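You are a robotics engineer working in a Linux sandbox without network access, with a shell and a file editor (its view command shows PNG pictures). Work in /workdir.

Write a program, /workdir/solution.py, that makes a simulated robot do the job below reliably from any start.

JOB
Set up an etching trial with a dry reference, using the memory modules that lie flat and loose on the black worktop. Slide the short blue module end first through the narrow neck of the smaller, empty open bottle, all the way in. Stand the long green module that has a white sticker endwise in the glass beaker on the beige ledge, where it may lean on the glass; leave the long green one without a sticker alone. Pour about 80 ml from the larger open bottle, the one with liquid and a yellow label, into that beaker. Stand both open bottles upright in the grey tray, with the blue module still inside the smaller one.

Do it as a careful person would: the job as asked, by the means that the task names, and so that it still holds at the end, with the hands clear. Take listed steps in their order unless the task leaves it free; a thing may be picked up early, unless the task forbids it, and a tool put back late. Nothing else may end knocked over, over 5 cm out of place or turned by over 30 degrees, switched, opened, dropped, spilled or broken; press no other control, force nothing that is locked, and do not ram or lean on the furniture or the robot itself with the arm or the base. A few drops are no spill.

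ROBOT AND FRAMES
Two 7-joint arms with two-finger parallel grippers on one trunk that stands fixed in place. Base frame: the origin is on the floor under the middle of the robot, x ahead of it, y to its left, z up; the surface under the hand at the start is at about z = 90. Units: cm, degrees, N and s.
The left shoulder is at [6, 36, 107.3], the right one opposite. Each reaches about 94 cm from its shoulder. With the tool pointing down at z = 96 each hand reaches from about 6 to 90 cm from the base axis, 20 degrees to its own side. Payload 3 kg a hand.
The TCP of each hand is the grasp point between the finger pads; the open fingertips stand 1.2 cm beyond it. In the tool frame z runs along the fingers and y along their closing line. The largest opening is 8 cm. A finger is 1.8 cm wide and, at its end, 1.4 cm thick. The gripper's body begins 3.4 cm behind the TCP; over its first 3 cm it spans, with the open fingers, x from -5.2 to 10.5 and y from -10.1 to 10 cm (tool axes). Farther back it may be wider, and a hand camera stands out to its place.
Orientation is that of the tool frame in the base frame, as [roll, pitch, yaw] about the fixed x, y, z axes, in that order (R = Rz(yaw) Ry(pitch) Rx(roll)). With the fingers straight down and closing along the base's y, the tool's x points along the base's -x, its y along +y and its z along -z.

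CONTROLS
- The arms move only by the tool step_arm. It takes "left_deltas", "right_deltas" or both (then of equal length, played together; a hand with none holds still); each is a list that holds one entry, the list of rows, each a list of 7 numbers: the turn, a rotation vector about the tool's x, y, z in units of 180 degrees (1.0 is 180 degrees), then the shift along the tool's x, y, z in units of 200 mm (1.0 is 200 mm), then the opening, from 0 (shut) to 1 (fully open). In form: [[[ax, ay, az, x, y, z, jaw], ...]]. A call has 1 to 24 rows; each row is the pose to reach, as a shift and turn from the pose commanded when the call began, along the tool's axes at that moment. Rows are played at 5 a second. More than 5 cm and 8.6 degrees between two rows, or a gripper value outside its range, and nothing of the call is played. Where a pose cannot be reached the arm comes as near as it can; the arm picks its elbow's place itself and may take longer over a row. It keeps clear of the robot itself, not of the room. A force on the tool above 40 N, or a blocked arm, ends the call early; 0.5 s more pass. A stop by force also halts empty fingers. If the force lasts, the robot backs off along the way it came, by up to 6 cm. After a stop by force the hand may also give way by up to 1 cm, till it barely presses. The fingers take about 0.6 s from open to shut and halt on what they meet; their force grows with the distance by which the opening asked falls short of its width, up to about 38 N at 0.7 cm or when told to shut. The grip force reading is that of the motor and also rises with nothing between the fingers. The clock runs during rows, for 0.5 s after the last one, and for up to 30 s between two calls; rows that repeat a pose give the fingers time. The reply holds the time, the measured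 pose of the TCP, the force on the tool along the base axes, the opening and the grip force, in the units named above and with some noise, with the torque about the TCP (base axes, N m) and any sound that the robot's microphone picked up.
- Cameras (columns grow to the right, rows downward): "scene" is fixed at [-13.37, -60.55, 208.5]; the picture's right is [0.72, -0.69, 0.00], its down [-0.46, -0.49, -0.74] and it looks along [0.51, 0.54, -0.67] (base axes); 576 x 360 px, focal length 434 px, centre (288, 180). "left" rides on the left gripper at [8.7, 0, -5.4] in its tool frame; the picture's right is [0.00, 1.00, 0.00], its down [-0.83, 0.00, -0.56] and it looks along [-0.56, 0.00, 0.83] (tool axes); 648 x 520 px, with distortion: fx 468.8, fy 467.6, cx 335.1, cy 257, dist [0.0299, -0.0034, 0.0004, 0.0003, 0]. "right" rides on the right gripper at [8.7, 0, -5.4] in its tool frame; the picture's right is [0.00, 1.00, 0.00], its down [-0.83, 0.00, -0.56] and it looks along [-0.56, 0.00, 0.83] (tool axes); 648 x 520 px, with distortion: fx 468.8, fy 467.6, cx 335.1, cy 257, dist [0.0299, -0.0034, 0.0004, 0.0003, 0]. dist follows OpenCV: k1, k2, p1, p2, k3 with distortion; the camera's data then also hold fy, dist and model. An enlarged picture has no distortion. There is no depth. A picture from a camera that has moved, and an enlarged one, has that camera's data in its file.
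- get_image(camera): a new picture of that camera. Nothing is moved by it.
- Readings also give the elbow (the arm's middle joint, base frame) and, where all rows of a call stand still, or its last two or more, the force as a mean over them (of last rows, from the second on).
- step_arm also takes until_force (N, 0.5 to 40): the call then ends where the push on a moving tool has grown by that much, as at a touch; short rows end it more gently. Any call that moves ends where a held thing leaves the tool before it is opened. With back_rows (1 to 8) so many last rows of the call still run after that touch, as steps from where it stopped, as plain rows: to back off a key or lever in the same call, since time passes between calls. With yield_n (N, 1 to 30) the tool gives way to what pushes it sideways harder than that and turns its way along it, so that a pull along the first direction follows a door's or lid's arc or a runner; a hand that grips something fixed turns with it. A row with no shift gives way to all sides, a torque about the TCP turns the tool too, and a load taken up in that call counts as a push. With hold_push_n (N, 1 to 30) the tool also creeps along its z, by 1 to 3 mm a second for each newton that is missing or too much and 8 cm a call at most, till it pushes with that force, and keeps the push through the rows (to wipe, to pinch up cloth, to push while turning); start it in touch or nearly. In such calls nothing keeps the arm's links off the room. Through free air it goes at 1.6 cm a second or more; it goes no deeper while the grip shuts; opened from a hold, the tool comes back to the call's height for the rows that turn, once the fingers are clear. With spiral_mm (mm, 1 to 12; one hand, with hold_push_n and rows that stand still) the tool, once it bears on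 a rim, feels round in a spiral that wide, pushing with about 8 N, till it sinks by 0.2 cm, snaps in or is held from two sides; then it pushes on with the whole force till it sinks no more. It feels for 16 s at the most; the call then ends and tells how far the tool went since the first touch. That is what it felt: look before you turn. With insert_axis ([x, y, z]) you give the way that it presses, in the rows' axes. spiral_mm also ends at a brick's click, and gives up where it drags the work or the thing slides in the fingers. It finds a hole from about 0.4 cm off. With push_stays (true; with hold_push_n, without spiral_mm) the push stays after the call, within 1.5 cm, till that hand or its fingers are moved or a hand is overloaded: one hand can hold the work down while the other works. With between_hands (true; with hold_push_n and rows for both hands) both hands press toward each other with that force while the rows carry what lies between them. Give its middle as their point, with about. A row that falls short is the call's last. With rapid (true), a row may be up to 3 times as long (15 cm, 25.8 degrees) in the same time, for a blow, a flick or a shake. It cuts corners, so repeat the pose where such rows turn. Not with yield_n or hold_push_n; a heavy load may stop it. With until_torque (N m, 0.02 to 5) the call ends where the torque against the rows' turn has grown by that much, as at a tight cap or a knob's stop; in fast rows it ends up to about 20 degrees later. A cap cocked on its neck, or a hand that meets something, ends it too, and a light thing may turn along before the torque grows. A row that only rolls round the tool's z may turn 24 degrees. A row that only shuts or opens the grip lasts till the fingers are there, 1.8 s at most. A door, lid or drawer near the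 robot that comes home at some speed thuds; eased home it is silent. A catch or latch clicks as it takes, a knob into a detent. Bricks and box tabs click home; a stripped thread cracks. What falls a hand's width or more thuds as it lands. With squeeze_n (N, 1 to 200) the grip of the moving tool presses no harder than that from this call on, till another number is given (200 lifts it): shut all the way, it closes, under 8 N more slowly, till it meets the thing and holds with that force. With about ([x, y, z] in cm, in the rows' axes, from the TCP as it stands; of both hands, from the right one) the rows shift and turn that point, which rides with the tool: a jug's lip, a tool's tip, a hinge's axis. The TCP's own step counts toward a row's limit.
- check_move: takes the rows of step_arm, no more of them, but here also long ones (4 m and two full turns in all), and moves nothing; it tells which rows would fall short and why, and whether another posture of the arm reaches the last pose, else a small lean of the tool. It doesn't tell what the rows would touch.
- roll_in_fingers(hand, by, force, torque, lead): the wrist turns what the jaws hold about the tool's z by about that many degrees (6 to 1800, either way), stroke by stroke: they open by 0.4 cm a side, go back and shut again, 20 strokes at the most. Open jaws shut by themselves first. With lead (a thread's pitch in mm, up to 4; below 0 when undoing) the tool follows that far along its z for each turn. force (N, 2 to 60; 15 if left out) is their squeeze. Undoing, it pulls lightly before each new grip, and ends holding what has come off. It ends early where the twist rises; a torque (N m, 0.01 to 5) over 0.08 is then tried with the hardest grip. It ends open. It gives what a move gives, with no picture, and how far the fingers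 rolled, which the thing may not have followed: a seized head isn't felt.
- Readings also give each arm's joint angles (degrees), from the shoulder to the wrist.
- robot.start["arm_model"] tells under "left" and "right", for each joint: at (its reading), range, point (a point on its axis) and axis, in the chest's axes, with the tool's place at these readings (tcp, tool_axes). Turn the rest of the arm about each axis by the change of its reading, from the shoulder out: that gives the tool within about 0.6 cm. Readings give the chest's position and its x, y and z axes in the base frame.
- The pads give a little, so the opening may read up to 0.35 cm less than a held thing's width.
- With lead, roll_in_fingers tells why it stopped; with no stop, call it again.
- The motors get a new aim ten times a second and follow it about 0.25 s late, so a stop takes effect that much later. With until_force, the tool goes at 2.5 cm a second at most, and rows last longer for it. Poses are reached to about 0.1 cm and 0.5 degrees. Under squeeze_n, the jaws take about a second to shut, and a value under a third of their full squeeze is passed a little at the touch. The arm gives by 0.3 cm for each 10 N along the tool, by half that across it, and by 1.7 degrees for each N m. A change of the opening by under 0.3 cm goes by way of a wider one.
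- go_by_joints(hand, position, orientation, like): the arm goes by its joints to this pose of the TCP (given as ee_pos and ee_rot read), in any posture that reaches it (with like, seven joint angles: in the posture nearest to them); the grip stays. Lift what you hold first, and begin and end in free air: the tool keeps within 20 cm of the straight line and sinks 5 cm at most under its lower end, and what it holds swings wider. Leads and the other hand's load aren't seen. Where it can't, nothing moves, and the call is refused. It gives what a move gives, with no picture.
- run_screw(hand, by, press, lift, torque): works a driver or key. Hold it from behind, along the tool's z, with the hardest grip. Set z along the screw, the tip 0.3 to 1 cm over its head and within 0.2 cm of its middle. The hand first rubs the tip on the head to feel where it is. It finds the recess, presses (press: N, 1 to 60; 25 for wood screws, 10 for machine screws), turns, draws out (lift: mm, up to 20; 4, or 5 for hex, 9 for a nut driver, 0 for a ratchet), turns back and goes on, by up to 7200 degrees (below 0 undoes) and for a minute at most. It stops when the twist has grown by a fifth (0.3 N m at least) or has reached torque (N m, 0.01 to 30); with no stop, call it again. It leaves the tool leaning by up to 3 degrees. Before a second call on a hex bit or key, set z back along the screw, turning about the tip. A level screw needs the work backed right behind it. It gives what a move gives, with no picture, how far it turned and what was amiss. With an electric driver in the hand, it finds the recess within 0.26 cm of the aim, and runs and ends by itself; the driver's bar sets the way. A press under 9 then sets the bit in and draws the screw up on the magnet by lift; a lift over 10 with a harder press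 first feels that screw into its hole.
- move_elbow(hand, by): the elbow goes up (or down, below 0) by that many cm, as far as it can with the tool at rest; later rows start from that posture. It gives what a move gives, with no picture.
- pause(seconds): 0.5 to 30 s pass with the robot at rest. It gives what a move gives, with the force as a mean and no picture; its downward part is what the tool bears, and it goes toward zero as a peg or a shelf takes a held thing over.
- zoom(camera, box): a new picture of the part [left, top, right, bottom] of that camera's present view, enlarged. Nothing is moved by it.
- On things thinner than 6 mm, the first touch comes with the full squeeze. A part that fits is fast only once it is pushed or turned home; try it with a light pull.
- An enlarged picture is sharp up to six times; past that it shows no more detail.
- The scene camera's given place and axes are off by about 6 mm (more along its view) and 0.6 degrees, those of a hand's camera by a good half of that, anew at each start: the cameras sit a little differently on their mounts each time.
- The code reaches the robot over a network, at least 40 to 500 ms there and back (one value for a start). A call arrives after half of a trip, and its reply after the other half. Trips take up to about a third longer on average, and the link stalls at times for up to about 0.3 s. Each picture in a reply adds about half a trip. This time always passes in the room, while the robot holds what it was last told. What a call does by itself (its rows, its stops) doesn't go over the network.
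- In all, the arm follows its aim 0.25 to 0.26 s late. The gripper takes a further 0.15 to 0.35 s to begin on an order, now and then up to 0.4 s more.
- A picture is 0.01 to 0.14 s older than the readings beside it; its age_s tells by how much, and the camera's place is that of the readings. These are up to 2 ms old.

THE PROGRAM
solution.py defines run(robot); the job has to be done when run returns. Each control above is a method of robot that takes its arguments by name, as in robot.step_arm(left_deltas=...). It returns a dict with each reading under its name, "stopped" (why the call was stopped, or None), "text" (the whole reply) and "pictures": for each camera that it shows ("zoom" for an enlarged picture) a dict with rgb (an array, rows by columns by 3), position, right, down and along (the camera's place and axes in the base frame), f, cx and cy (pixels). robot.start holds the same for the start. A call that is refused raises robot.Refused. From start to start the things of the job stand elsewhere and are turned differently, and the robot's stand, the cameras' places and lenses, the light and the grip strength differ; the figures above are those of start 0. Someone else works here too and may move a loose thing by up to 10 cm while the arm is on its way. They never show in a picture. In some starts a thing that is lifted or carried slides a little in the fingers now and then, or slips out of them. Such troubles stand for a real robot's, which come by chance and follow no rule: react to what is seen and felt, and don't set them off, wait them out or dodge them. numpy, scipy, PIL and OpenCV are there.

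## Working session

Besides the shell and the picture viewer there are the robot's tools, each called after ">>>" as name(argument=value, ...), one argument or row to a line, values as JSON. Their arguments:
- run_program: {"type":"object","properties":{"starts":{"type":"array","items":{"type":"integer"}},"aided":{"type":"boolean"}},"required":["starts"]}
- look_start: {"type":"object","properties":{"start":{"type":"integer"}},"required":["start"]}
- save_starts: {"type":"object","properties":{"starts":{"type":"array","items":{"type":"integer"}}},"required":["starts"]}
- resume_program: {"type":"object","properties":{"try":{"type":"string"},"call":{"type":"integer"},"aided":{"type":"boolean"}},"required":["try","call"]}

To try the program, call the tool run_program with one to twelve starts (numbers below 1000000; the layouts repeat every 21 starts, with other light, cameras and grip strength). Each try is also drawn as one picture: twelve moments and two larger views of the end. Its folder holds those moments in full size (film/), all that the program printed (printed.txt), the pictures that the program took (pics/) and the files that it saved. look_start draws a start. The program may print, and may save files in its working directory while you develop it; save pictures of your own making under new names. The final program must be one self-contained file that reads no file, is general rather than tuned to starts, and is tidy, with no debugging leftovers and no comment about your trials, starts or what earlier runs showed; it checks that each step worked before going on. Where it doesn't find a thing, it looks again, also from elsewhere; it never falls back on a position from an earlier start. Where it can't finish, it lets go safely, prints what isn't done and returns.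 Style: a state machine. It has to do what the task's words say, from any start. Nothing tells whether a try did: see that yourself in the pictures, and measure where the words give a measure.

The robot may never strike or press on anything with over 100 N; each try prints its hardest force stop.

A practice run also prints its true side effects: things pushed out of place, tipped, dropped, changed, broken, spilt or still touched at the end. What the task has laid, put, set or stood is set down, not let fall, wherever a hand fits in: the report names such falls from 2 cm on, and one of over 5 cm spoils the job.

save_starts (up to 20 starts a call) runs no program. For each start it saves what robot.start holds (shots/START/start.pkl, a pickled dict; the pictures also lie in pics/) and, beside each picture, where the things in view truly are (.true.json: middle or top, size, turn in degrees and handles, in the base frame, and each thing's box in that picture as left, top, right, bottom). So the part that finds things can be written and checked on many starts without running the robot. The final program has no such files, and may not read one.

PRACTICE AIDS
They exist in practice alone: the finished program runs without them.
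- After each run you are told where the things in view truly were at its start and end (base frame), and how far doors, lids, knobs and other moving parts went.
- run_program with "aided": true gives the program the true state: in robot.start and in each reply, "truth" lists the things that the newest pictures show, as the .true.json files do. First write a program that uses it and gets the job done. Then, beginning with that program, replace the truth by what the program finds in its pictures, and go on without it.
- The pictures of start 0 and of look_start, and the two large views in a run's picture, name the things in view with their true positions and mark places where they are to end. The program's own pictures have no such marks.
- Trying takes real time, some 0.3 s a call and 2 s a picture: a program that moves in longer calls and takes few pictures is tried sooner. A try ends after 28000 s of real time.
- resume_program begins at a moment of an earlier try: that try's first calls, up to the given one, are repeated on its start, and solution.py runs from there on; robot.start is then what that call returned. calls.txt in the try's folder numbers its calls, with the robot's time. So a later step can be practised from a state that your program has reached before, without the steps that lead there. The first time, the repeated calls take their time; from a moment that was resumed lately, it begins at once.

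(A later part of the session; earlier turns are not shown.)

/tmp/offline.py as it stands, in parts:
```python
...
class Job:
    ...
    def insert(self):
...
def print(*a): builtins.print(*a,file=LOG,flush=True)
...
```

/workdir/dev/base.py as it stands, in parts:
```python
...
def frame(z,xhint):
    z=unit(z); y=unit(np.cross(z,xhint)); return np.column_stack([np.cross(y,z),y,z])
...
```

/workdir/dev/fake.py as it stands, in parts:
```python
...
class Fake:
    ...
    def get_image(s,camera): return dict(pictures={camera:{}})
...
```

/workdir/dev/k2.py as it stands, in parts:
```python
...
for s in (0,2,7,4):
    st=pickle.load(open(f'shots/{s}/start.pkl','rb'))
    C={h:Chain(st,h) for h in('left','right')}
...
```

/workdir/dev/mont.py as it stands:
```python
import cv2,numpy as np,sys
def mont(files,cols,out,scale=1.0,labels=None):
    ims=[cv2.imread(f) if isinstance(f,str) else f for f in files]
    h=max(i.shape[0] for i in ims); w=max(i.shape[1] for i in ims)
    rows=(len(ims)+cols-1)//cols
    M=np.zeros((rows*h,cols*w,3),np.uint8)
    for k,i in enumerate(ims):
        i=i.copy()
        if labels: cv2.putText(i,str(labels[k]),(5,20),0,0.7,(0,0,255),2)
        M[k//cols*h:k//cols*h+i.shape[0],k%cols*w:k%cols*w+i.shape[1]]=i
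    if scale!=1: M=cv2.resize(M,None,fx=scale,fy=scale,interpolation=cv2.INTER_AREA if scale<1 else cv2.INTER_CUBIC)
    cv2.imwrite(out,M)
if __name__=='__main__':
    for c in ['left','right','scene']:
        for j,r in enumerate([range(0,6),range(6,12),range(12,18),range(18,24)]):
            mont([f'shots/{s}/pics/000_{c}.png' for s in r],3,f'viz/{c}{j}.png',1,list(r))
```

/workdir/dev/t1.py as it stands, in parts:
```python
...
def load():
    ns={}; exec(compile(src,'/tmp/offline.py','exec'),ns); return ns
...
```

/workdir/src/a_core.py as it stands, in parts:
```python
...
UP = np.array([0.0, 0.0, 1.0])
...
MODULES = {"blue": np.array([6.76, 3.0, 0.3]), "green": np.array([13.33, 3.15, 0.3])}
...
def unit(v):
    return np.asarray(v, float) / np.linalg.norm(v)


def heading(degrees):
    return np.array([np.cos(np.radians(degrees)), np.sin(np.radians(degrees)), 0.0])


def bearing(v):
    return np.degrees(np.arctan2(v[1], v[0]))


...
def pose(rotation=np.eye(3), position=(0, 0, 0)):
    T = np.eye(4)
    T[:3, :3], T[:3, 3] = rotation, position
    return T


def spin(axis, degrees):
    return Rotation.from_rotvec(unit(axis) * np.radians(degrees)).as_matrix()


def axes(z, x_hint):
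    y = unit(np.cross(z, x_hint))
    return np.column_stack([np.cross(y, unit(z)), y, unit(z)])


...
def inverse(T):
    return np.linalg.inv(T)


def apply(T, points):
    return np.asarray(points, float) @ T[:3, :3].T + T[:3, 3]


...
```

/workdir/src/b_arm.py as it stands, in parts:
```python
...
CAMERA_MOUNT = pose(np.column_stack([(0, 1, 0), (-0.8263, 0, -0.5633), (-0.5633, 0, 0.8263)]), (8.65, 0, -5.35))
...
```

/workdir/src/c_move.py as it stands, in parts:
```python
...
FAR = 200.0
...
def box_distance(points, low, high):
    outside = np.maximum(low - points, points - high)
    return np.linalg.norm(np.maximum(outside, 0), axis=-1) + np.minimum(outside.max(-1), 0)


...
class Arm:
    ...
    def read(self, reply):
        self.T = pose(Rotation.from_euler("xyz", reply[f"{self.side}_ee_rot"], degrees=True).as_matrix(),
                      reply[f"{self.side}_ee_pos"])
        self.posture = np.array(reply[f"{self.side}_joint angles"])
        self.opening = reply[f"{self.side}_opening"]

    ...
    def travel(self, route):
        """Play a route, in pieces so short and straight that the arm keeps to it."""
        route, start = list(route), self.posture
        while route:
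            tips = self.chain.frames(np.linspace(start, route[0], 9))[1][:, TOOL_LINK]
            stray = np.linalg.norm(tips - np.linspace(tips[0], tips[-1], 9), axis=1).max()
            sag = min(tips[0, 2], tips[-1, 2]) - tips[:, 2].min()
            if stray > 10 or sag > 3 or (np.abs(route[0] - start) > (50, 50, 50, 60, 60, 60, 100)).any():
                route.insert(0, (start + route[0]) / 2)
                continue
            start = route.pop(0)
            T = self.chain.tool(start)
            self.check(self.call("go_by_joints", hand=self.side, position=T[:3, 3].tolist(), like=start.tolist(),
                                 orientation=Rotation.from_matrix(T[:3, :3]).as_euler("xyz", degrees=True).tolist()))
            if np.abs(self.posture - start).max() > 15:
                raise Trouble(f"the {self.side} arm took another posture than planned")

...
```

View /workdir/viz/a.png

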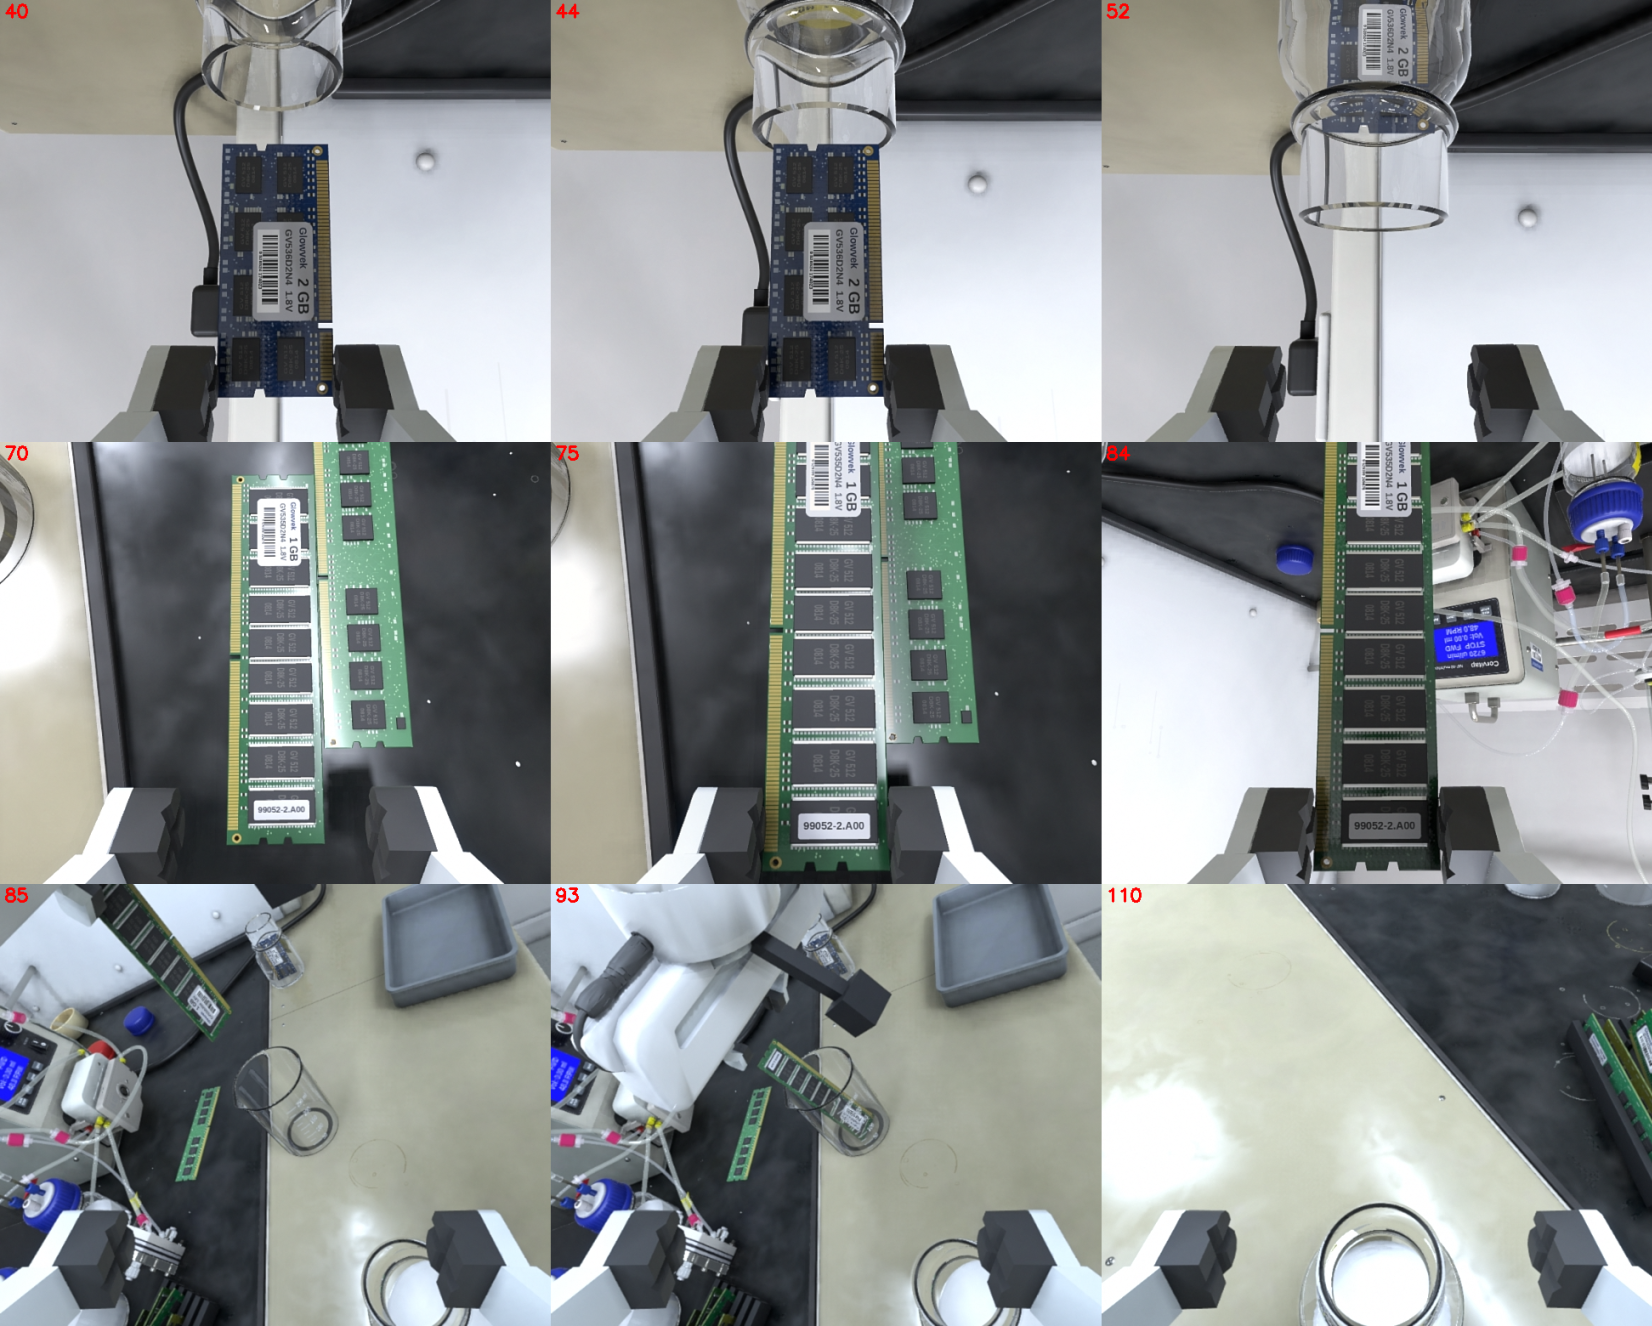

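View /workdir/viz/b.png

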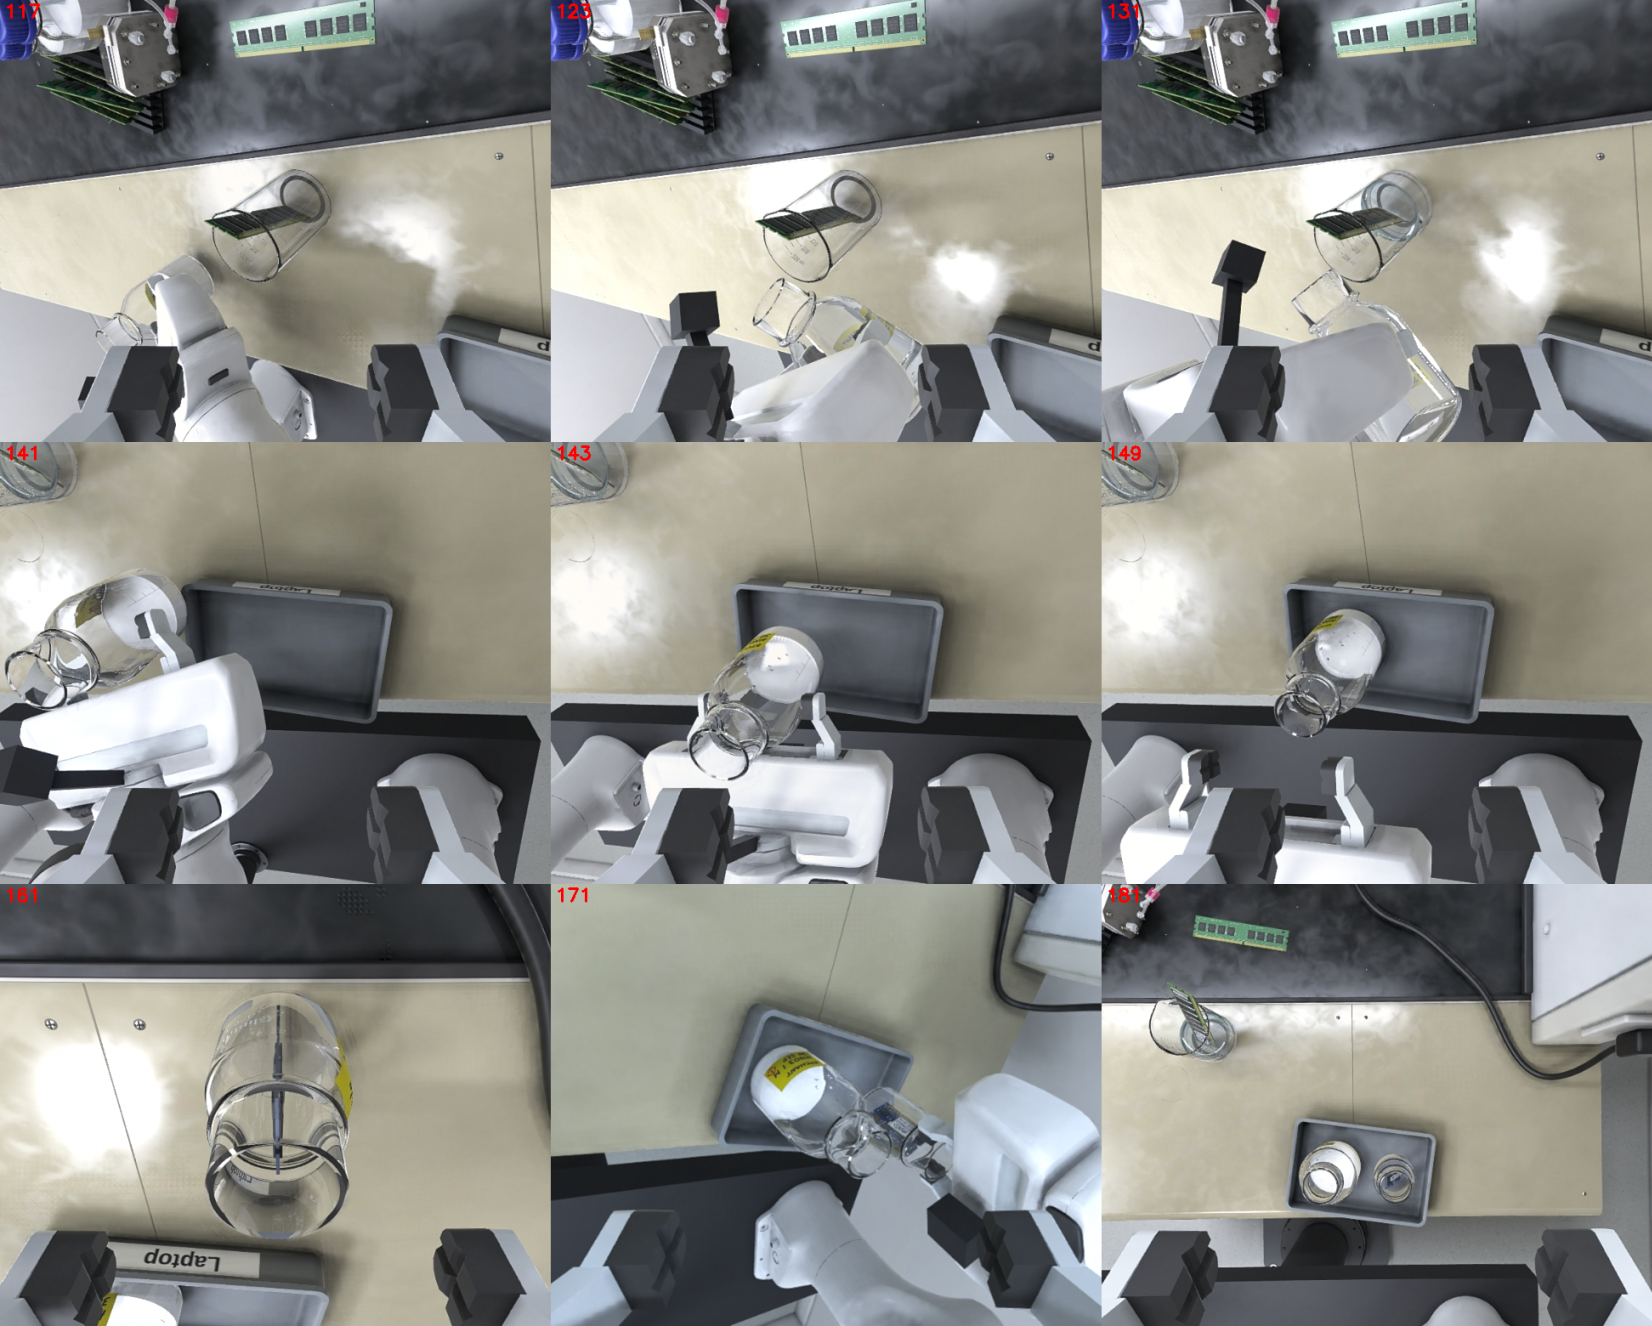

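```bash
cd /workdir; cat > dev/data.py <<'EOF'
import glob,pickle,cv2,numpy as np
def pic(f):
    f=f[:-4] if f.endswith(('.png','.pkl')) else f
    p=pickle.load(open(f+'.pkl','rb'))
    if 'rgb' not in p: p['rgb']=cv2.imread(f+'.png')[...,::-1].copy()
    p['file']=f; return p
def num(run,n): return pic(glob.glob(f'/workdir/runs/{run}/v/{n:03d}_*.png')[0])
EOF
cat > /tmp/h.py <<'EOF'
import sys; sys.path.insert(0,'dev')
from data import *; from ortho import project
def rect(p,corners,L,W,s,m=.3):
    K=np.array([[p['f'],0,p['cx']-.5],[0,p['fy'],p['cy']-.5],[0,0,1]]); D=np.array(p['dist'])
    im=cv2.undistort(p['rgb'][...,::-1].copy(),K,D); c=cv2.undistortPoints(np.float32(corners)[:,None],K,D,P=K)[:,0]
    dst=np.float32([[m,m],[m+L,m],[m+L,m+W],[m,m+W]])*s
    o=cv2.warpPerspective(im,cv2.getPerspectiveTransform(c,dst),(int((L+2*m)*s),int((W+2*m)*s)),flags=cv2.INTER_CUBIC)
    for a in np.arange(-7,7.1,.5):
        x=int((a+L/2+m)*s); cv2.line(o,(x,0),(x,14),(0,0,255),1); 
        if a==int(a): cv2.putText(o,str(int(a)),(x+2,24),0,.5,(0,0,255),1)
    for a in np.arange(-1.5,1.6,.5):
        y=int((-a+W/2+m)*s); cv2.line(o,(0,y),(14,y),(0,0,255),1); cv2.putText(o,str(a),(14,y+4),0,.4,(0,0,255),1)
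    return o
a=num('013_start0',33); b=num('013_start0',70)
cv2.imwrite('viz/a.png',np.hstack([a['rgb'][130:500,220:440,::-1].repeat(2,0).repeat(2,1),b['rgb'][20:390,230:450,::-1].repeat(2,0).repeat(2,1),b['rgb'][150:520,230:450,::-1].repeat(2,0).repeat(2,1)]))
EOF
python /tmp/h.py
```

```text
(no output)
```

View /workdir/viz/a.png

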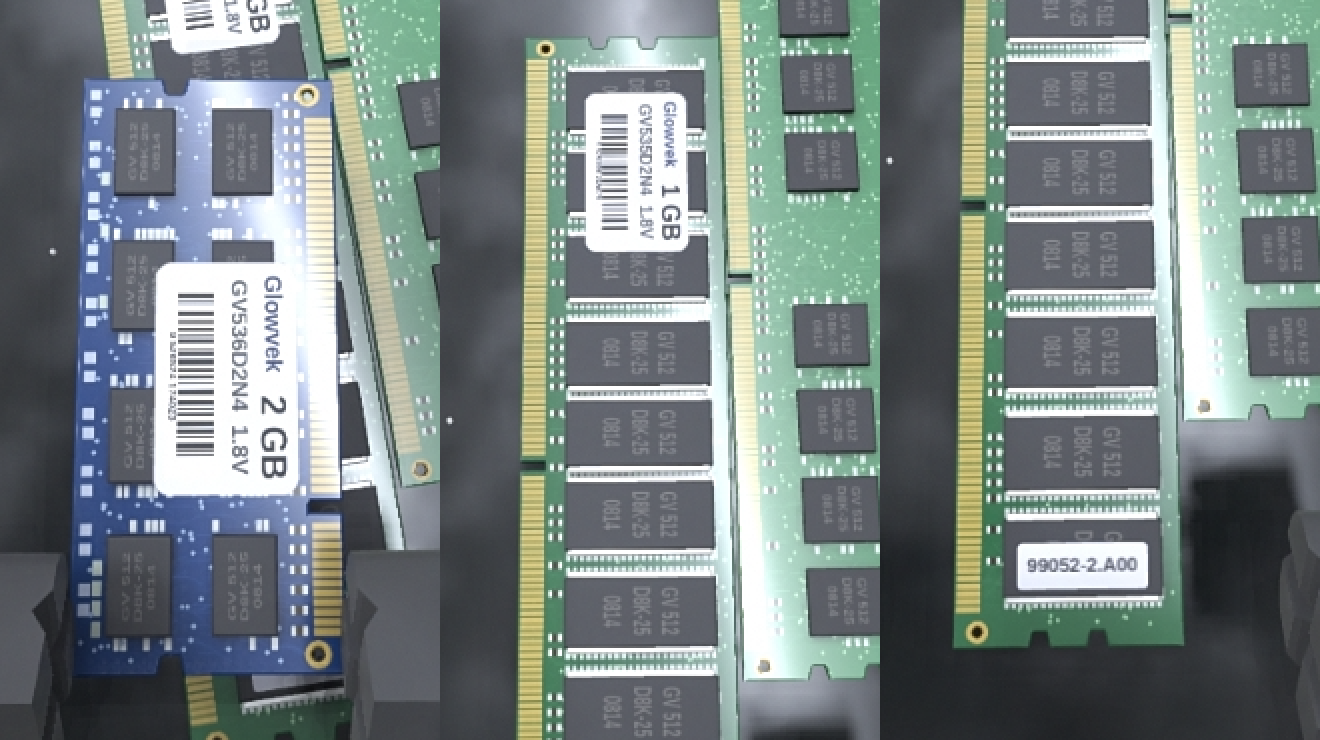

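```bash
cd /workdir; cat >> /tmp/h.py <<'EOF'
f=lambda o,x,y:(o[0]+x/2-.5,o[1]+y/2-.5)
B=rect(a,[f((220,130),*c) for c in ((74,675),(85,80),(331,78),(342,671))],6.76,3.0,100)
G=rect(b,[f((230,150),73,647),f((230,20),86,38),f((230,20),278,36),f((230,150),304,645)],13.33,3.15,100)
B=np.pad(B,((0,0),(0,G.shape[1]-B.shape[1]),(0,0)))
cv2.imwrite('viz/a.png',np.vstack([B,G]))
fs=[num('013_start0',n)['rgb'][390:520,::1,::-1] for n in (15,18,44,24)]
cv2.imwrite('viz/b.png',cv2.resize(np.vstack(fs),None,fx=2.4,fy=2.4,interpolation=cv2.INTER_CUBIC))
EOF
python /tmp/h.py
```

```text
(no output)
```

View /workdir/viz/a.png

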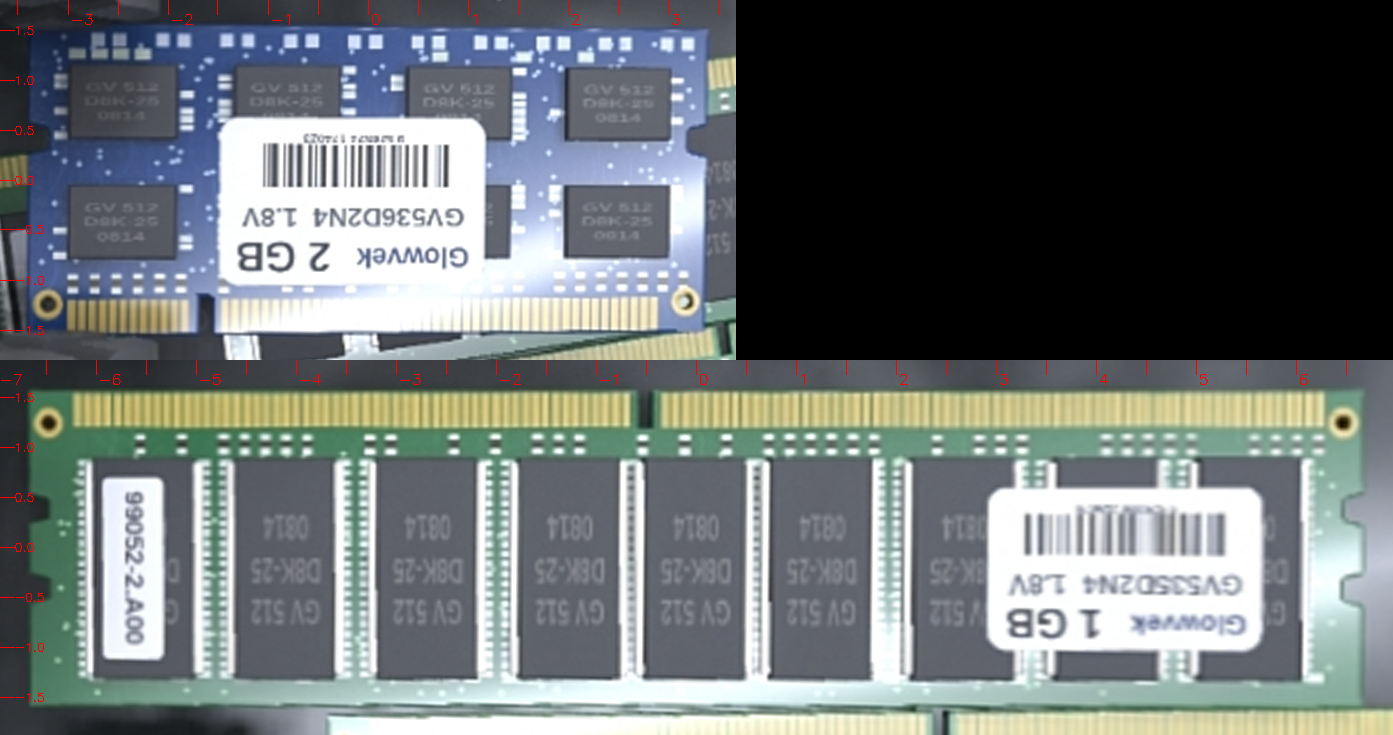

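View /workdir/viz/b.png

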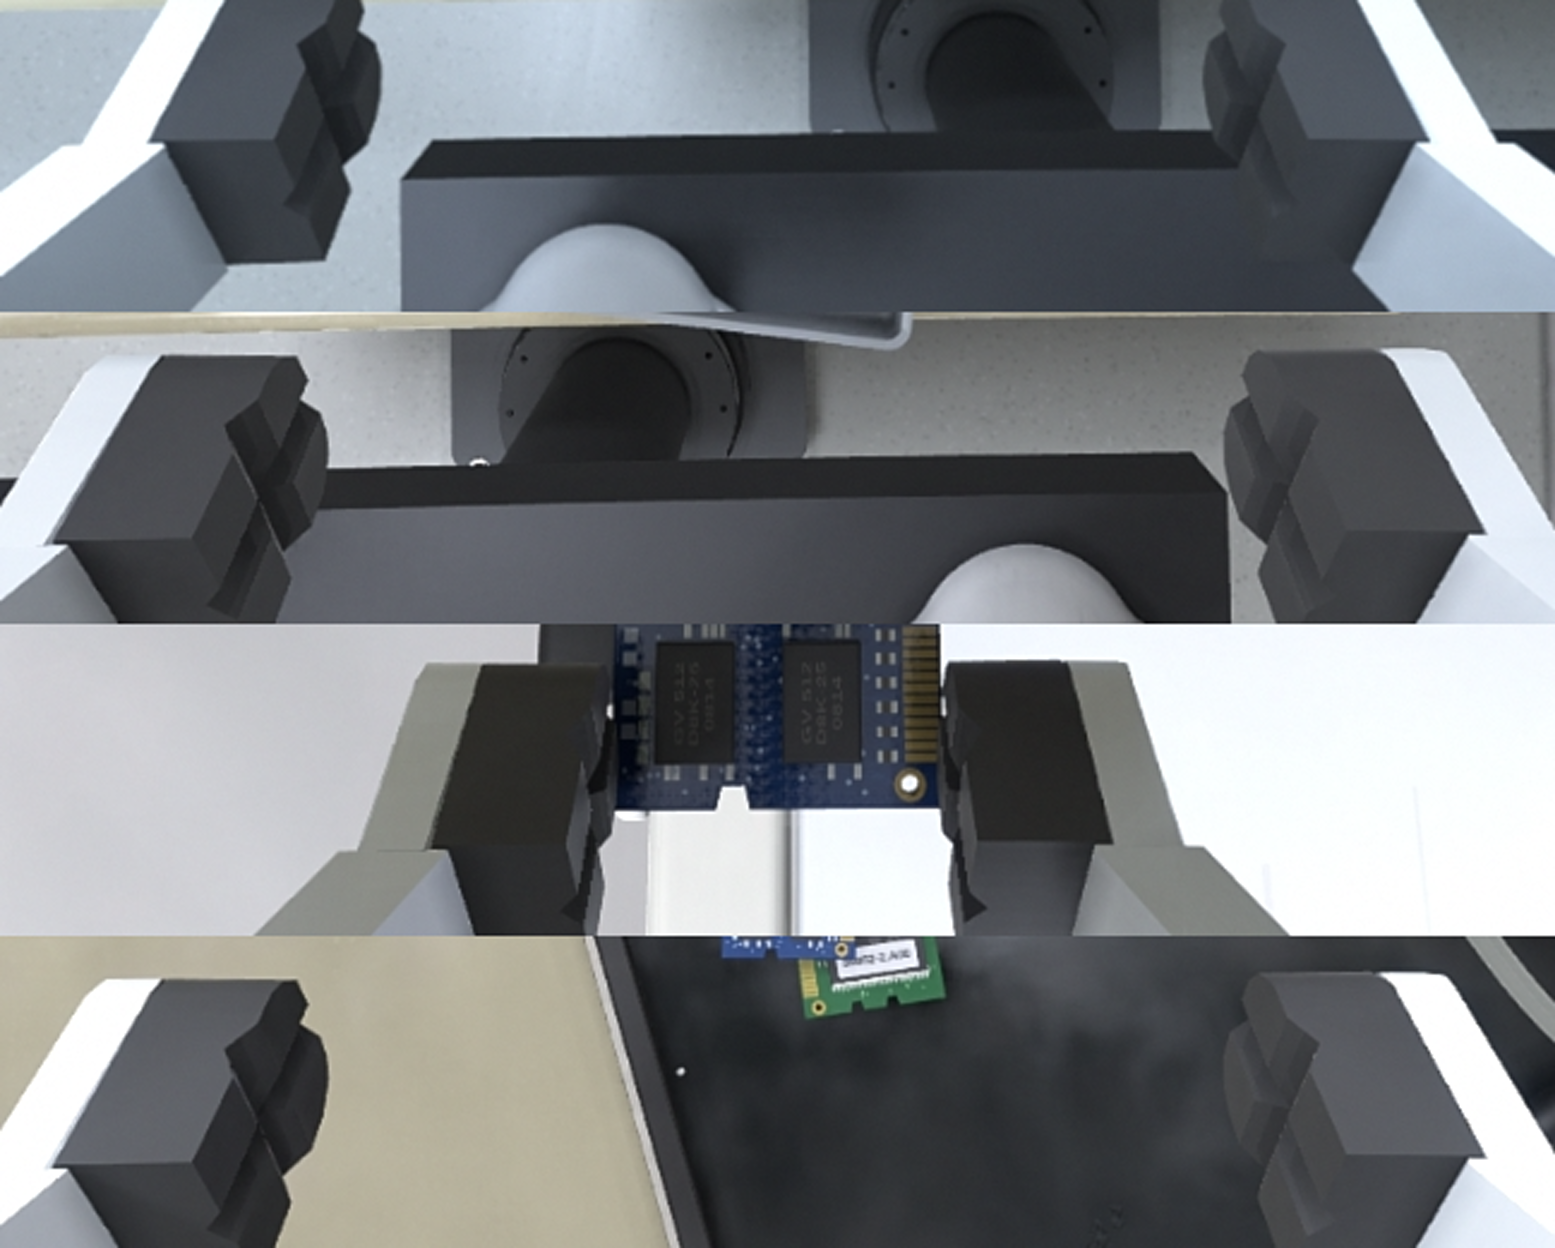

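```bash
cd /workdir; cat > src/d_eye.py <<'EOF'


# ---------------------------------------------------------------- pictures

class View:
    """One picture of a hand camera, with the camera's true pose and what the robot itself hides."""

    def __init__(self, picture, camera, hiding=()):
        self.rgb = picture["rgb"]
        self.camera, self.position = camera, camera[:3, 3]
        self.focal = np.array([picture["f"], picture["fy"]])
        self.centre = np.array([picture["cx"], picture["cy"]]) - 0.5
        self.distortion = picture["dist"]
        self.blurred = {}
        self.free_depth = np.full(self.rgb.shape[:2], FAR, np.float32)
        for *centre, radius in sorted(hiding, key=lambda ball: -self.depth(ball[:3])):
            depth = self.depth(centre)
            if depth > max(radius, 0.7 * np.linalg.norm(centre - self.position)):
                cv2.circle(self.free_depth, self.project(centre).astype(int).tolist(),
                           int(radius * self.focal[0] / depth), float(depth), -1)

    def depth(self, points):
        return (points - self.position) @ self.camera[:3, 2]

    def project(self, points):
        local = (points - self.position) @ self.camera[:3, :3]
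        x, y = np.moveaxis(np.clip(local[..., :2] / np.maximum(local[..., 2:], 0.1), -1, 1), -1, 0)
        k1, k2, p1, p2, k3 = self.distortion
        r = x * x + y * y
        gain = 1 + r * (k1 + r * (k2 + r * k3))
        bent = x * gain + 2 * p1 * x * y + p2 * (r + 2 * x * x), y * gain + p1 * (r + 2 * y * y) + 2 * p2 * x * y
        return np.stack(bent, -1) * self.focal + self.centre

    def pixel_size(self, point):
        return np.linalg.norm(point - self.position) / self.focal[0]

    def levels(self, points, blur=0.6):
        """Log colour at a two-dimensional array of points; NaN where they are not seen."""
        blur = max(0.6, round(blur * 2) / 2)
        if blur not in self.blurred:
            self.blurred[blur] = np.log(cv2.GaussianBlur(self.rgb.astype(np.float32), (0, 0), blur) + 14)
        pixels = self.project(points).astype(np.float32)
        levels = cv2.remap(self.blurred[blur], pixels, None, cv2.INTER_LINEAR, borderMode=cv2.BORDER_REPLICATE)
        levels[cv2.remap(self.free_depth, pixels, None, cv2.INTER_NEAREST) < np.abs(self.depth(points))] = np.nan
        return levels


def hiding_balls(arm, own):
    """The parts of the robot, and what it holds, that stand in the way of an arm's camera."""
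    centres, radii = arm.other.chain.balls(arm.other.posture, arm.other.balls())
    balls = [np.c_[centres[0], radii * 0.9]]
    if own:
        fingers = [(x, side * (arm.opening / 2 + 0.7 + max(0, -z)), z, 0.75)
                   for x in (-0.4, 0.3) for side in (1, -1) for z in (0.6, 0, -0.8, -1.6)]
        balls.append(np.c_[apply(arm.T, np.array(fingers)[:, :3]), np.array(fingers)[:, 3]])
    return np.vstack(balls)


def take_view(arm, mask_fingers=True):
    picture = arm.robot.get_image(camera=arm.side)["pictures"][arm.side]
    given = pose(Rotation.from_matrix(np.column_stack([picture[axis] for axis in ("right", "down", "along")])).as_matrix(),
                 picture["position"])
    return View(picture, given @ arm.mount_error, hiding_balls(arm, mask_fingers))


# ---------------------------------------------------------------- edge patterns

RISE, STEP, DARK_LINE = range(3)   # brighter along the normal; a change either way; darker than both sides


class Pattern:
    """What a thing looks like: points on its edges, each with a tangent, a normal and a kind of edge."""

    def __init__(self, parts, width, contrast):
        rows = np.vstack(parts)
        self.points, self.tangents, self.normals = rows[:, 0:3], rows[:, 3:6], rows[:, 6:9]
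        self.kinds = rows[:, 9].astype(int)
        self.width = width          # how far to either side of an edge its two colours are compared
        self.contrast = contrast    # the log contrast that counts as a clear edge


def line(start, end, normal, kind, spacing):
    count = max(1, round(np.linalg.norm(np.subtract(end, start)) / spacing))
    points = np.linspace(start, end, 2 * count + 1)[1::2]
    return np.c_[points, np.tile([*unit(np.subtract(end, start)), *normal, kind], (count, 1))]


def rectangle(xs, ys, z, kind, spacing, outwards=1, corner=0.0):
    sides = [line((x, ys[0] + corner, z), (x, ys[1] - corner, z), (sign * outwards, 0, 0), kind, spacing)
             for x, sign in zip(xs, (-1, 1))]
    sides += [line((xs[0] + corner, y, z), (xs[1] - corner, y, z), (0, sign * outwards, 0), kind, spacing)
              for y, sign in zip(ys, (-1, 1))]
    return np.vstack(sides)


def ring(radius, z, kind, count=32, outwards=1):
    return np.array([[*(heading(a) * radius + UP * z), *heading(a + 90), *(heading(a) * outwards), kind]
                     for a in np.arange(count) * 360 / count])


def module_pattern(name, chips, stickers):
    """The board's outline, its dark chips where no sticker covers them, and the white stickers."""
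    length, width, _ = MODULES[name]
    edges = np.vstack([rectangle(xs, ys, 0.15, RISE, 0.8) for xs, ys in chips])
    for xs, ys in stickers:
        edges = edges[box_distance(edges[:, :2], np.array([xs[0], ys[0]]), np.array([xs[1], ys[1]])) > 0.12]
    labels = [rectangle(xs, ys, 0.15, RISE, 0.35, -1, 0.1) for xs, ys in stickers]
    outline = rectangle((-length / 2, length / 2), (-width / 2, width / 2), 0.04, STEP, 0.6)
    return Pattern([outline, edges, *labels], 0.07, 0.35)


def finger_pattern():
    """The borders between the open white fingers and their black pads, in the camera's frame."""
    parts = []
    for side in (1, -1):
        tip, heel, back, end = (np.array(point) * (1, side, 1) for point in FINGER_POINTS)
        parts += [line(tip, heel, (0, side, 0), RISE, 0.1), line(back, end, (0, side, 0), RISE, 0.15),
                  line(tip - (0, side * 0.6, 0), tip + (0, side * 0.4, 0), (0, 0, 1), STEP, 0.2)]
    rows = np.vstack(parts)
    to_camera = inverse(CAMERA_MOUNT)
    rows[:, :3] = apply(to_camera, rows[:, :3])
    rows[:, 3:9] = (rows[:, 3:9].reshape(-1, 3) @ to_camera[:3, :3].T).reshape(-1, 6)
    return Pattern([rows], 0.04, 0.4)


FINGER_POINTS = [(0.9, 4.85, 1.2), (0.9, 4.95, -0.65), (0.7, 4.85, -0.65), (-0.7, 4.85, -0.65)]
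BLUE_CHIPS = [((x - 0.53, x + 0.53), ys) for x in (-2.45, -0.81, 0.9, 2.46) for ys in ((0.41, 1.13), (-0.78, -0.05))]
GREEN_CHIPS = [((x - 0.51, x + 0.51), (-1.3, 0.88)) for x in (-5.5, -4.1, -2.7, -1.3, -0.05, 1.2, 2.6, 4.02, 5.44)]
PATTERNS = {
    "blue": module_pattern("blue", BLUE_CHIPS, [((-1.46, 1.17), (-1.02, 0.61))]),
    "green": module_pattern("green", GREEN_CHIPS, [((2.84, 5.58), (-1.02, 0.6)), ((-5.91, -5.31), (-1.1, 0.7))]),
    "sample": Pattern([ring(1.87, 9.35, DARK_LINE, 48), ring(2.25, 6.6, DARK_LINE)], 0.22, 0.25),
    "etchant": Pattern([ring(1.87, 13.7, DARK_LINE, 48), ring(2.25, 11.0, DARK_LINE)], 0.22, 0.25),
    "beaker": Pattern([ring(3.45, 9.5, DARK_LINE, 64), ring(2.45, 0.4, DARK_LINE)], 0.25, 0.25),
    "tray": Pattern([rectangle((-9.5, 9.5), (-6.2, 6.2), 3.2, STEP, 1.2, corner=1),
                     rectangle((-9.0, 9.0), (-5.7, 5.7), 3.2, STEP, 1.2, corner=1)], 0.14, 0.15),
}


def edge_contrast(behind, middle, ahead, kind):
    """How strongly the three colours across an edge show that kind of edge."""
    if kind == DARK_LINE:
        contrast = np.minimum(ahead, behind) - middle
    else:
        contrast = ahead - behind if kind == RISE else np.abs(ahead - behind)
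    return np.maximum(np.maximum(contrast[..., 0], contrast[..., 1]), contrast[..., 2])


def snap_edges(pattern, T, view, reach):
    """For each edge point the offset to the best edge near it in the picture, and how clear that is."""
    points, normals = apply(T, pattern.points), pattern.normals @ T[:3, :3].T
    pixel = view.pixel_size(points.mean(0))
    width = max(pattern.width, pixel * (2.2 if DARK_LINE in pattern.kinds else 1.2))
    offsets = np.linspace(-reach, reach, 21)
    behind, middle, ahead = (view.levels(points[:, None] + (offsets + side)[:, None] * normals[:, None],
                                         0.4 * width / pixel) for side in (-width, 0, width))
    contrast = np.choose(pattern.kinds[:, None], [edge_contrast(behind, middle, ahead, kind) for kind in range(3)])
    best = (np.nan_to_num(contrast) * np.exp(-0.5 * (offsets / reach) ** 2)).argmax(1)
    clearness = np.clip(contrast[np.arange(len(best)), best] / pattern.contrast, 0, 1)
    return offsets[best], clearness * (np.abs(offsets[best]) < reach)


Match = namedtuple("Match", "score pose")


def fit(pattern, start, views, spread, reaches):
    """Move a pattern onto the edges in the pictures.

    spread: how far the pose may be off along and about each of its own axes. The score is the
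    mean clearness of the edges that are in view; it is lowered if less than half of them are.
    """
    scale = np.array(spread) * np.repeat([1, np.pi / 180], 3)
    change, T = np.zeros(6), start
    for reach in reaches:
        rows, misses, weights = [np.eye(6)], [-change], [np.ones(6)]
        for view in views:
            offsets, clearness = snap_edges(pattern, T, view, reach)
            rays = pattern.points + offsets[:, None] * pattern.normals - apply(inverse(T), view.position)
            across = np.cross(rays, pattern.tangents)
            across /= np.linalg.norm(across, axis=1, keepdims=True)
            noise = max(view.pixel_size(apply(T, pattern.points).mean(0)), reach / 4)
            rows.append(np.c_[across, np.cross(pattern.points, across)] * scale / noise)
            misses.append(offsets * (across * pattern.normals).sum(1) / noise)
            weights.append(np.nan_to_num(clearness))
        rows, misses, weights, step = np.vstack(rows), np.concatenate(misses), np.concatenate(weights), np.zeros(6)
        for _ in range(4):
            trust = weights * np.r_[np.ones(6), 1 / (1 + (misses - rows @ step)[6:] ** 2)]
            step = np.linalg.solve(rows.T * trust @ rows, rows.T * trust @ misses)
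        change = change + step
        T = start @ pose(Rotation.from_rotvec((change * scale)[3:]).as_matrix(), (change * scale)[:3])
    clearness = np.concatenate([snap_edges(pattern, T, view, max(0.06, view.pixel_size(T[:3, 3])))[1] for view in views])
    return Match(np.nansum(clearness) / max(np.isfinite(clearness).sum(), len(pattern.points) / 2), T)


def sweep(pattern, view, low, high, z, yaws, count=3):
    """Try a pattern at every place between two corners and at every yaw; return the best poses."""
    cell, directions = 0.16, 24
    margin = int(np.linalg.norm(pattern.points[:, :2], axis=1).max() / cell) + 2
    size = np.ceil((high - low) / cell).astype(int)
    grid = np.moveaxis(np.mgrid[-margin:size[0] + margin, -margin:size[1] + margin], 0, -1) * cell + low
    pixel = view.pixel_size(np.r_[(low + high) / 2, z])
    width = max(pattern.width / cell, 1.5 if DARK_LINE in pattern.kinds else 0.8)
    heights = np.round(pattern.points[:, 2] * 2) / 2
    planes = {h: view.levels(np.dstack([grid, np.full(grid.shape[:2], z + h)]), 0.5 * cell / pixel) for h in set(heights)}
    responses = {}

    def response(height, direction, kind):
        if (height, direction, kind) not in responses:
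            plane, (dx, dy, _) = planes[height], heading(direction * 360 / directions) * width
            behind, ahead = (cv2.warpAffine(plane, np.array([[1, 0, side * dy], [0, 1, side * dx]]), plane.shape[1::-1],
                                            borderMode=cv2.BORDER_REPLICATE) for side in (1, -1))
            contrast = np.nan_to_num(edge_contrast(behind, plane, ahead, kind)) / pattern.contrast
            responses[height, direction, kind] = np.clip(contrast, -0.5 * (kind == RISE), 1)
        return responses[height, direction, kind]

    best, best_yaw = np.zeros(size, np.float32), np.zeros(size)
    for yaw in yaws:
        corners = np.round(pattern.points @ spin(UP, yaw).T / cell).astype(int) + margin
        turned = np.round((bearing(pattern.normals.T) + yaw) * directions / 360).astype(int) % directions
        total = np.zeros(size, np.float32)
        for (i, j, _), key in zip(corners, zip(heights, turned, pattern.kinds)):
            total += response(*key)[i:i + size[0], j:j + size[1]]
        best_yaw[total > best] = yaw
        best = np.maximum(best, total)
    peaks = np.argwhere((best == ndimage.maximum_filter(best, 7)) & (best > 0.15 * len(pattern.points)))
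    peaks = sorted(peaks, key=lambda peak: -best[tuple(peak)])[:count]
    return [pose(spin(UP, best_yaw[tuple(peak)]), (*(low + peak * cell), z)) for peak in peaks]
EOF
cat > dev/ev.py <<'EOF'
import sys,glob,pickle,json,time; sys.path.insert(0,'/workdir/dev')
src=''.join(open('/workdir/'+f).read() for f in 'src/a_core.py src/b_arm.py src/c_move.py src/d_eye.py'.split())
open('/tmp/eye_all.py','w').write(src); exec(compile(src,'/tmp/eye_all.py','exec'))
from data import pic,num
from mont import mont
np.set_printoptions(precision=2, suppress=True, linewidth=200)
NAMES=dict(blue='laptop memory module',green='memory module',sample='sample bottle',etchant='etchant bottle',beaker='lab beaker',tray='laptop tray')
def given(p): return pose(Rotation.from_matrix(np.column_stack([p[a] for a in ("right","down","along")])).as_matrix(),p["position"])
def draw(view,pats,scale=1,crop=None):
    im=cv2.resize(view.rgb[...,::-1],None,fx=scale,fy=scale,interpolation=cv2.INTER_CUBIC); allp=[]
    for pat,T in pats:
        uv=(view.project(apply(T,pat.points))+.5)*scale; allp.append(uv)
        for u in uv: cv2.circle(im,(int(u[0]*16-8),int(u[1]*16-8)),16,(0,0,255),-1,cv2.LINE_AA,4)
    if crop:
        c=np.vstack(allp).mean(0).astype(int); im=cv2.getRectSubPix(im,(crop,crop),(float(c[0]),float(c[1])))
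    return im
EOF
cat > /tmp/f.py <<'EOF'
import sys; sys.path.insert(0,'dev')
from ev import *
import ev
# back-project hand-read points
p=num('013_start0',18); Tt=p['T']['right']; print(inverse(Tt)@given(p))
def back(u,v,x=None,z=None):
    K=np.array([[p['f'],0,p['cx']],[0,p['fy'],p['cy']],[0,0,1]]); n=cv2.undistortPoints(np.float32([[[u,v]]]),K,np.array(p['dist']))[0,0]
    d=CAMERA_MOUNT[:3,:3]@np.r_[n,1]; o=CAMERA_MOUNT[:3,3]; t=(x-o[0])/d[0] if x is not None else (z-o[2])/d[2]; return o+t*d
for u,v in ((163,357),(52,541),(65,543),(1380,349),(1484,534),(1468,536)): print(back(u/2.4,390+(v-312)/2.4,x=.9))
print(back(118/2.4,519.5,z=-.75),back(1420/2.4,519.5,z=-.75))
EOF
python /tmp/f.py
```

```text
[[ 0.   -0.83 -0.56  8.64]
 [ 1.    0.    0.    0.01]
 [-0.   -0.56  0.83 -5.32]
 [ 0.    0.    0.    1.  ]]
[ 0.9  -5.27  0.69]
[ 0.9  -5.31 -0.86]
[ 0.9  -5.21 -0.87]
[0.9  4.77 0.77]
[ 0.9   4.82 -0.81]
[ 0.9   4.7  -0.83]
[-0.43 -5.34 -0.75] [-0.44  4.8  -0.75]
```

```bash
cd /workdir; cat > /tmp/f.py <<'EOF'
import sys; sys.path.insert(0,'dev')
from ev import *
import ev
def pat(par,half):
    ty,tz,hy,ry,rz,x0=par; parts=[]
    for side in (1,-1):
        tip,heel,back,end=(np.array(q)*(1,side,1) for q in ((x0,half+ty,tz),(x0,half+hy,tz-1.6),(0.7,half+ry,rz),(-0.5,half+ry,rz)))
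        parts+=[line(tip,heel,(0,side,0),RISE,0.1),line(back,end,(0,side,0),RISE,0.1),line(tip-(0,side*.6,0),tip+(0,side*.4,0),(0,0,1),STEP,0.1)]
    rows=np.vstack(parts); tc=inverse(CAMERA_MOUNT); rows[:,:3]=apply(tc,rows[:,:3]); rows[:,3:9]=(rows[:,3:9].reshape(-1,3)@tc[:3,:3].T).reshape(-1,6)
    return Pattern([rows],0.04,0.4)
items=[]
for s in list(range(24))+[42]:
    st=pickle.load(open(f'shots/{s}/start.pkl','rb'))
    for side in ('left','right'): items.append(((s,side),st['pictures'][side],4.0))
for n in (24,26,28,52,60,66,70,102,117,153+2): p=num('013_start0',n); items.append(((0,'right'),p,p['opening']/2))
for n in ('hover','pre'): p=pic(f'runs/011_start4/{n}'); items.append(((4,'right'),p,p['opening']/2))
par=np.array([1.0,1.0,1.05,.97,-.6,.9]); obs=[]; cams={}
for key,p,half in items:
    v=View(p,np.eye(4)); P=pat(par,half); m=fit(P,np.eye(4),[v],[.3,.3,.3,.35,.35,.35],(.7,.4,.2,.1,.06))
    off,cl=snap_edges(P,m.pose,v,.06); Q=apply(m.pose,P.points+off[:,None]*P.normals); ok=np.nan_to_num(cl)>.6
    obs.append((key,half,Q/np.linalg.norm(Q,axis=1,keepdims=True),ok)); cams.setdefault(key,np.r_[m.pose[:3,3],Rotation.from_matrix(m.pose[:3,:3]).as_rotvec()])
    if m.score<.85: print(key,m.score)
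keys=list(cams); x0=np.r_[par,np.concatenate([cams[k] for k in keys])]
def res(x):
    out=[]; c=x[6:].reshape(-1,6); pats={}
    for key,half,rays,ok in obs:
        P=pats.setdefault(half,None) or pats.__setitem__(half,pat(x[:6],half)) or pats[half]
        d=c[keys.index(key)]; T=pose(Rotation.from_rotvec(d[3:]).as_matrix(),d[:3]); n=np.cross(rays,P.tangents@T[:3,:3].T); n/=np.linalg.norm(n,axis=1,keepdims=True)
        out.append(np.arctan(((apply(T,P.points)*n).sum(1))[ok]/.02))
    return np.concatenate(out+[(c/[.2,.2,.2,.004,.004,.004]).ravel()])
r=optimize.least_squares(res,x0,max_nfev=12,x_scale='jac'); np.set_printoptions(precision=3)
print(r.x[:6],np.sqrt((r.fun**2).mean())); c=r.x[6:].reshape(-1,6); print(c[:,:3].mean(0),c[:,:3].std(0),np.degrees(c[:,3:]).mean(0),np.degrees(c[:,3:]).std(0)); print(c[:2])
J=r.jac; print(np.sqrt(np.diag(np.linalg.inv(J.T@J))[:6]))
EOF
time python /tmp/f.py
```

```text
(3, 'left') 0.7444448973003187
(7, 'right') 0.6582210247333233
(8, 'left') 0.8118860345137747
(9, 'left') 0.8234841698094418
(12, 'right') 0.8210507945010537
(19, 'left') 0.801842639320775
(20, 'left') 0.6076037256341231
(20, 'right') 0.32272140603316457
(0, 'right') 0.8318062330547132
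(0, 'right') 0.8326508585611979
(0, 'right') 0.8260500081380209
(0, 'right') 0.8282181803385417
(4, 'right') 0.823181855051141
[ 0.925  0.983  0.952  0.795 -0.619  0.904] 0.43651319555868895
[ 0.013 -0.    -0.   ] [0.167 0.186 0.383] [ 0.001  0.001 -0.011] [0.058 0.095 0.189]
[[-0.101 -0.148  0.469  0.002 -0.001  0.   ]
 [-0.194  0.062 -0.422  0.    -0.006 -0.004]]
[0.006 0.03  0.006 0.007 0.03  0.03 ]
real	1m10.073s
user	1m13.135s
sys	0m0.753s
```

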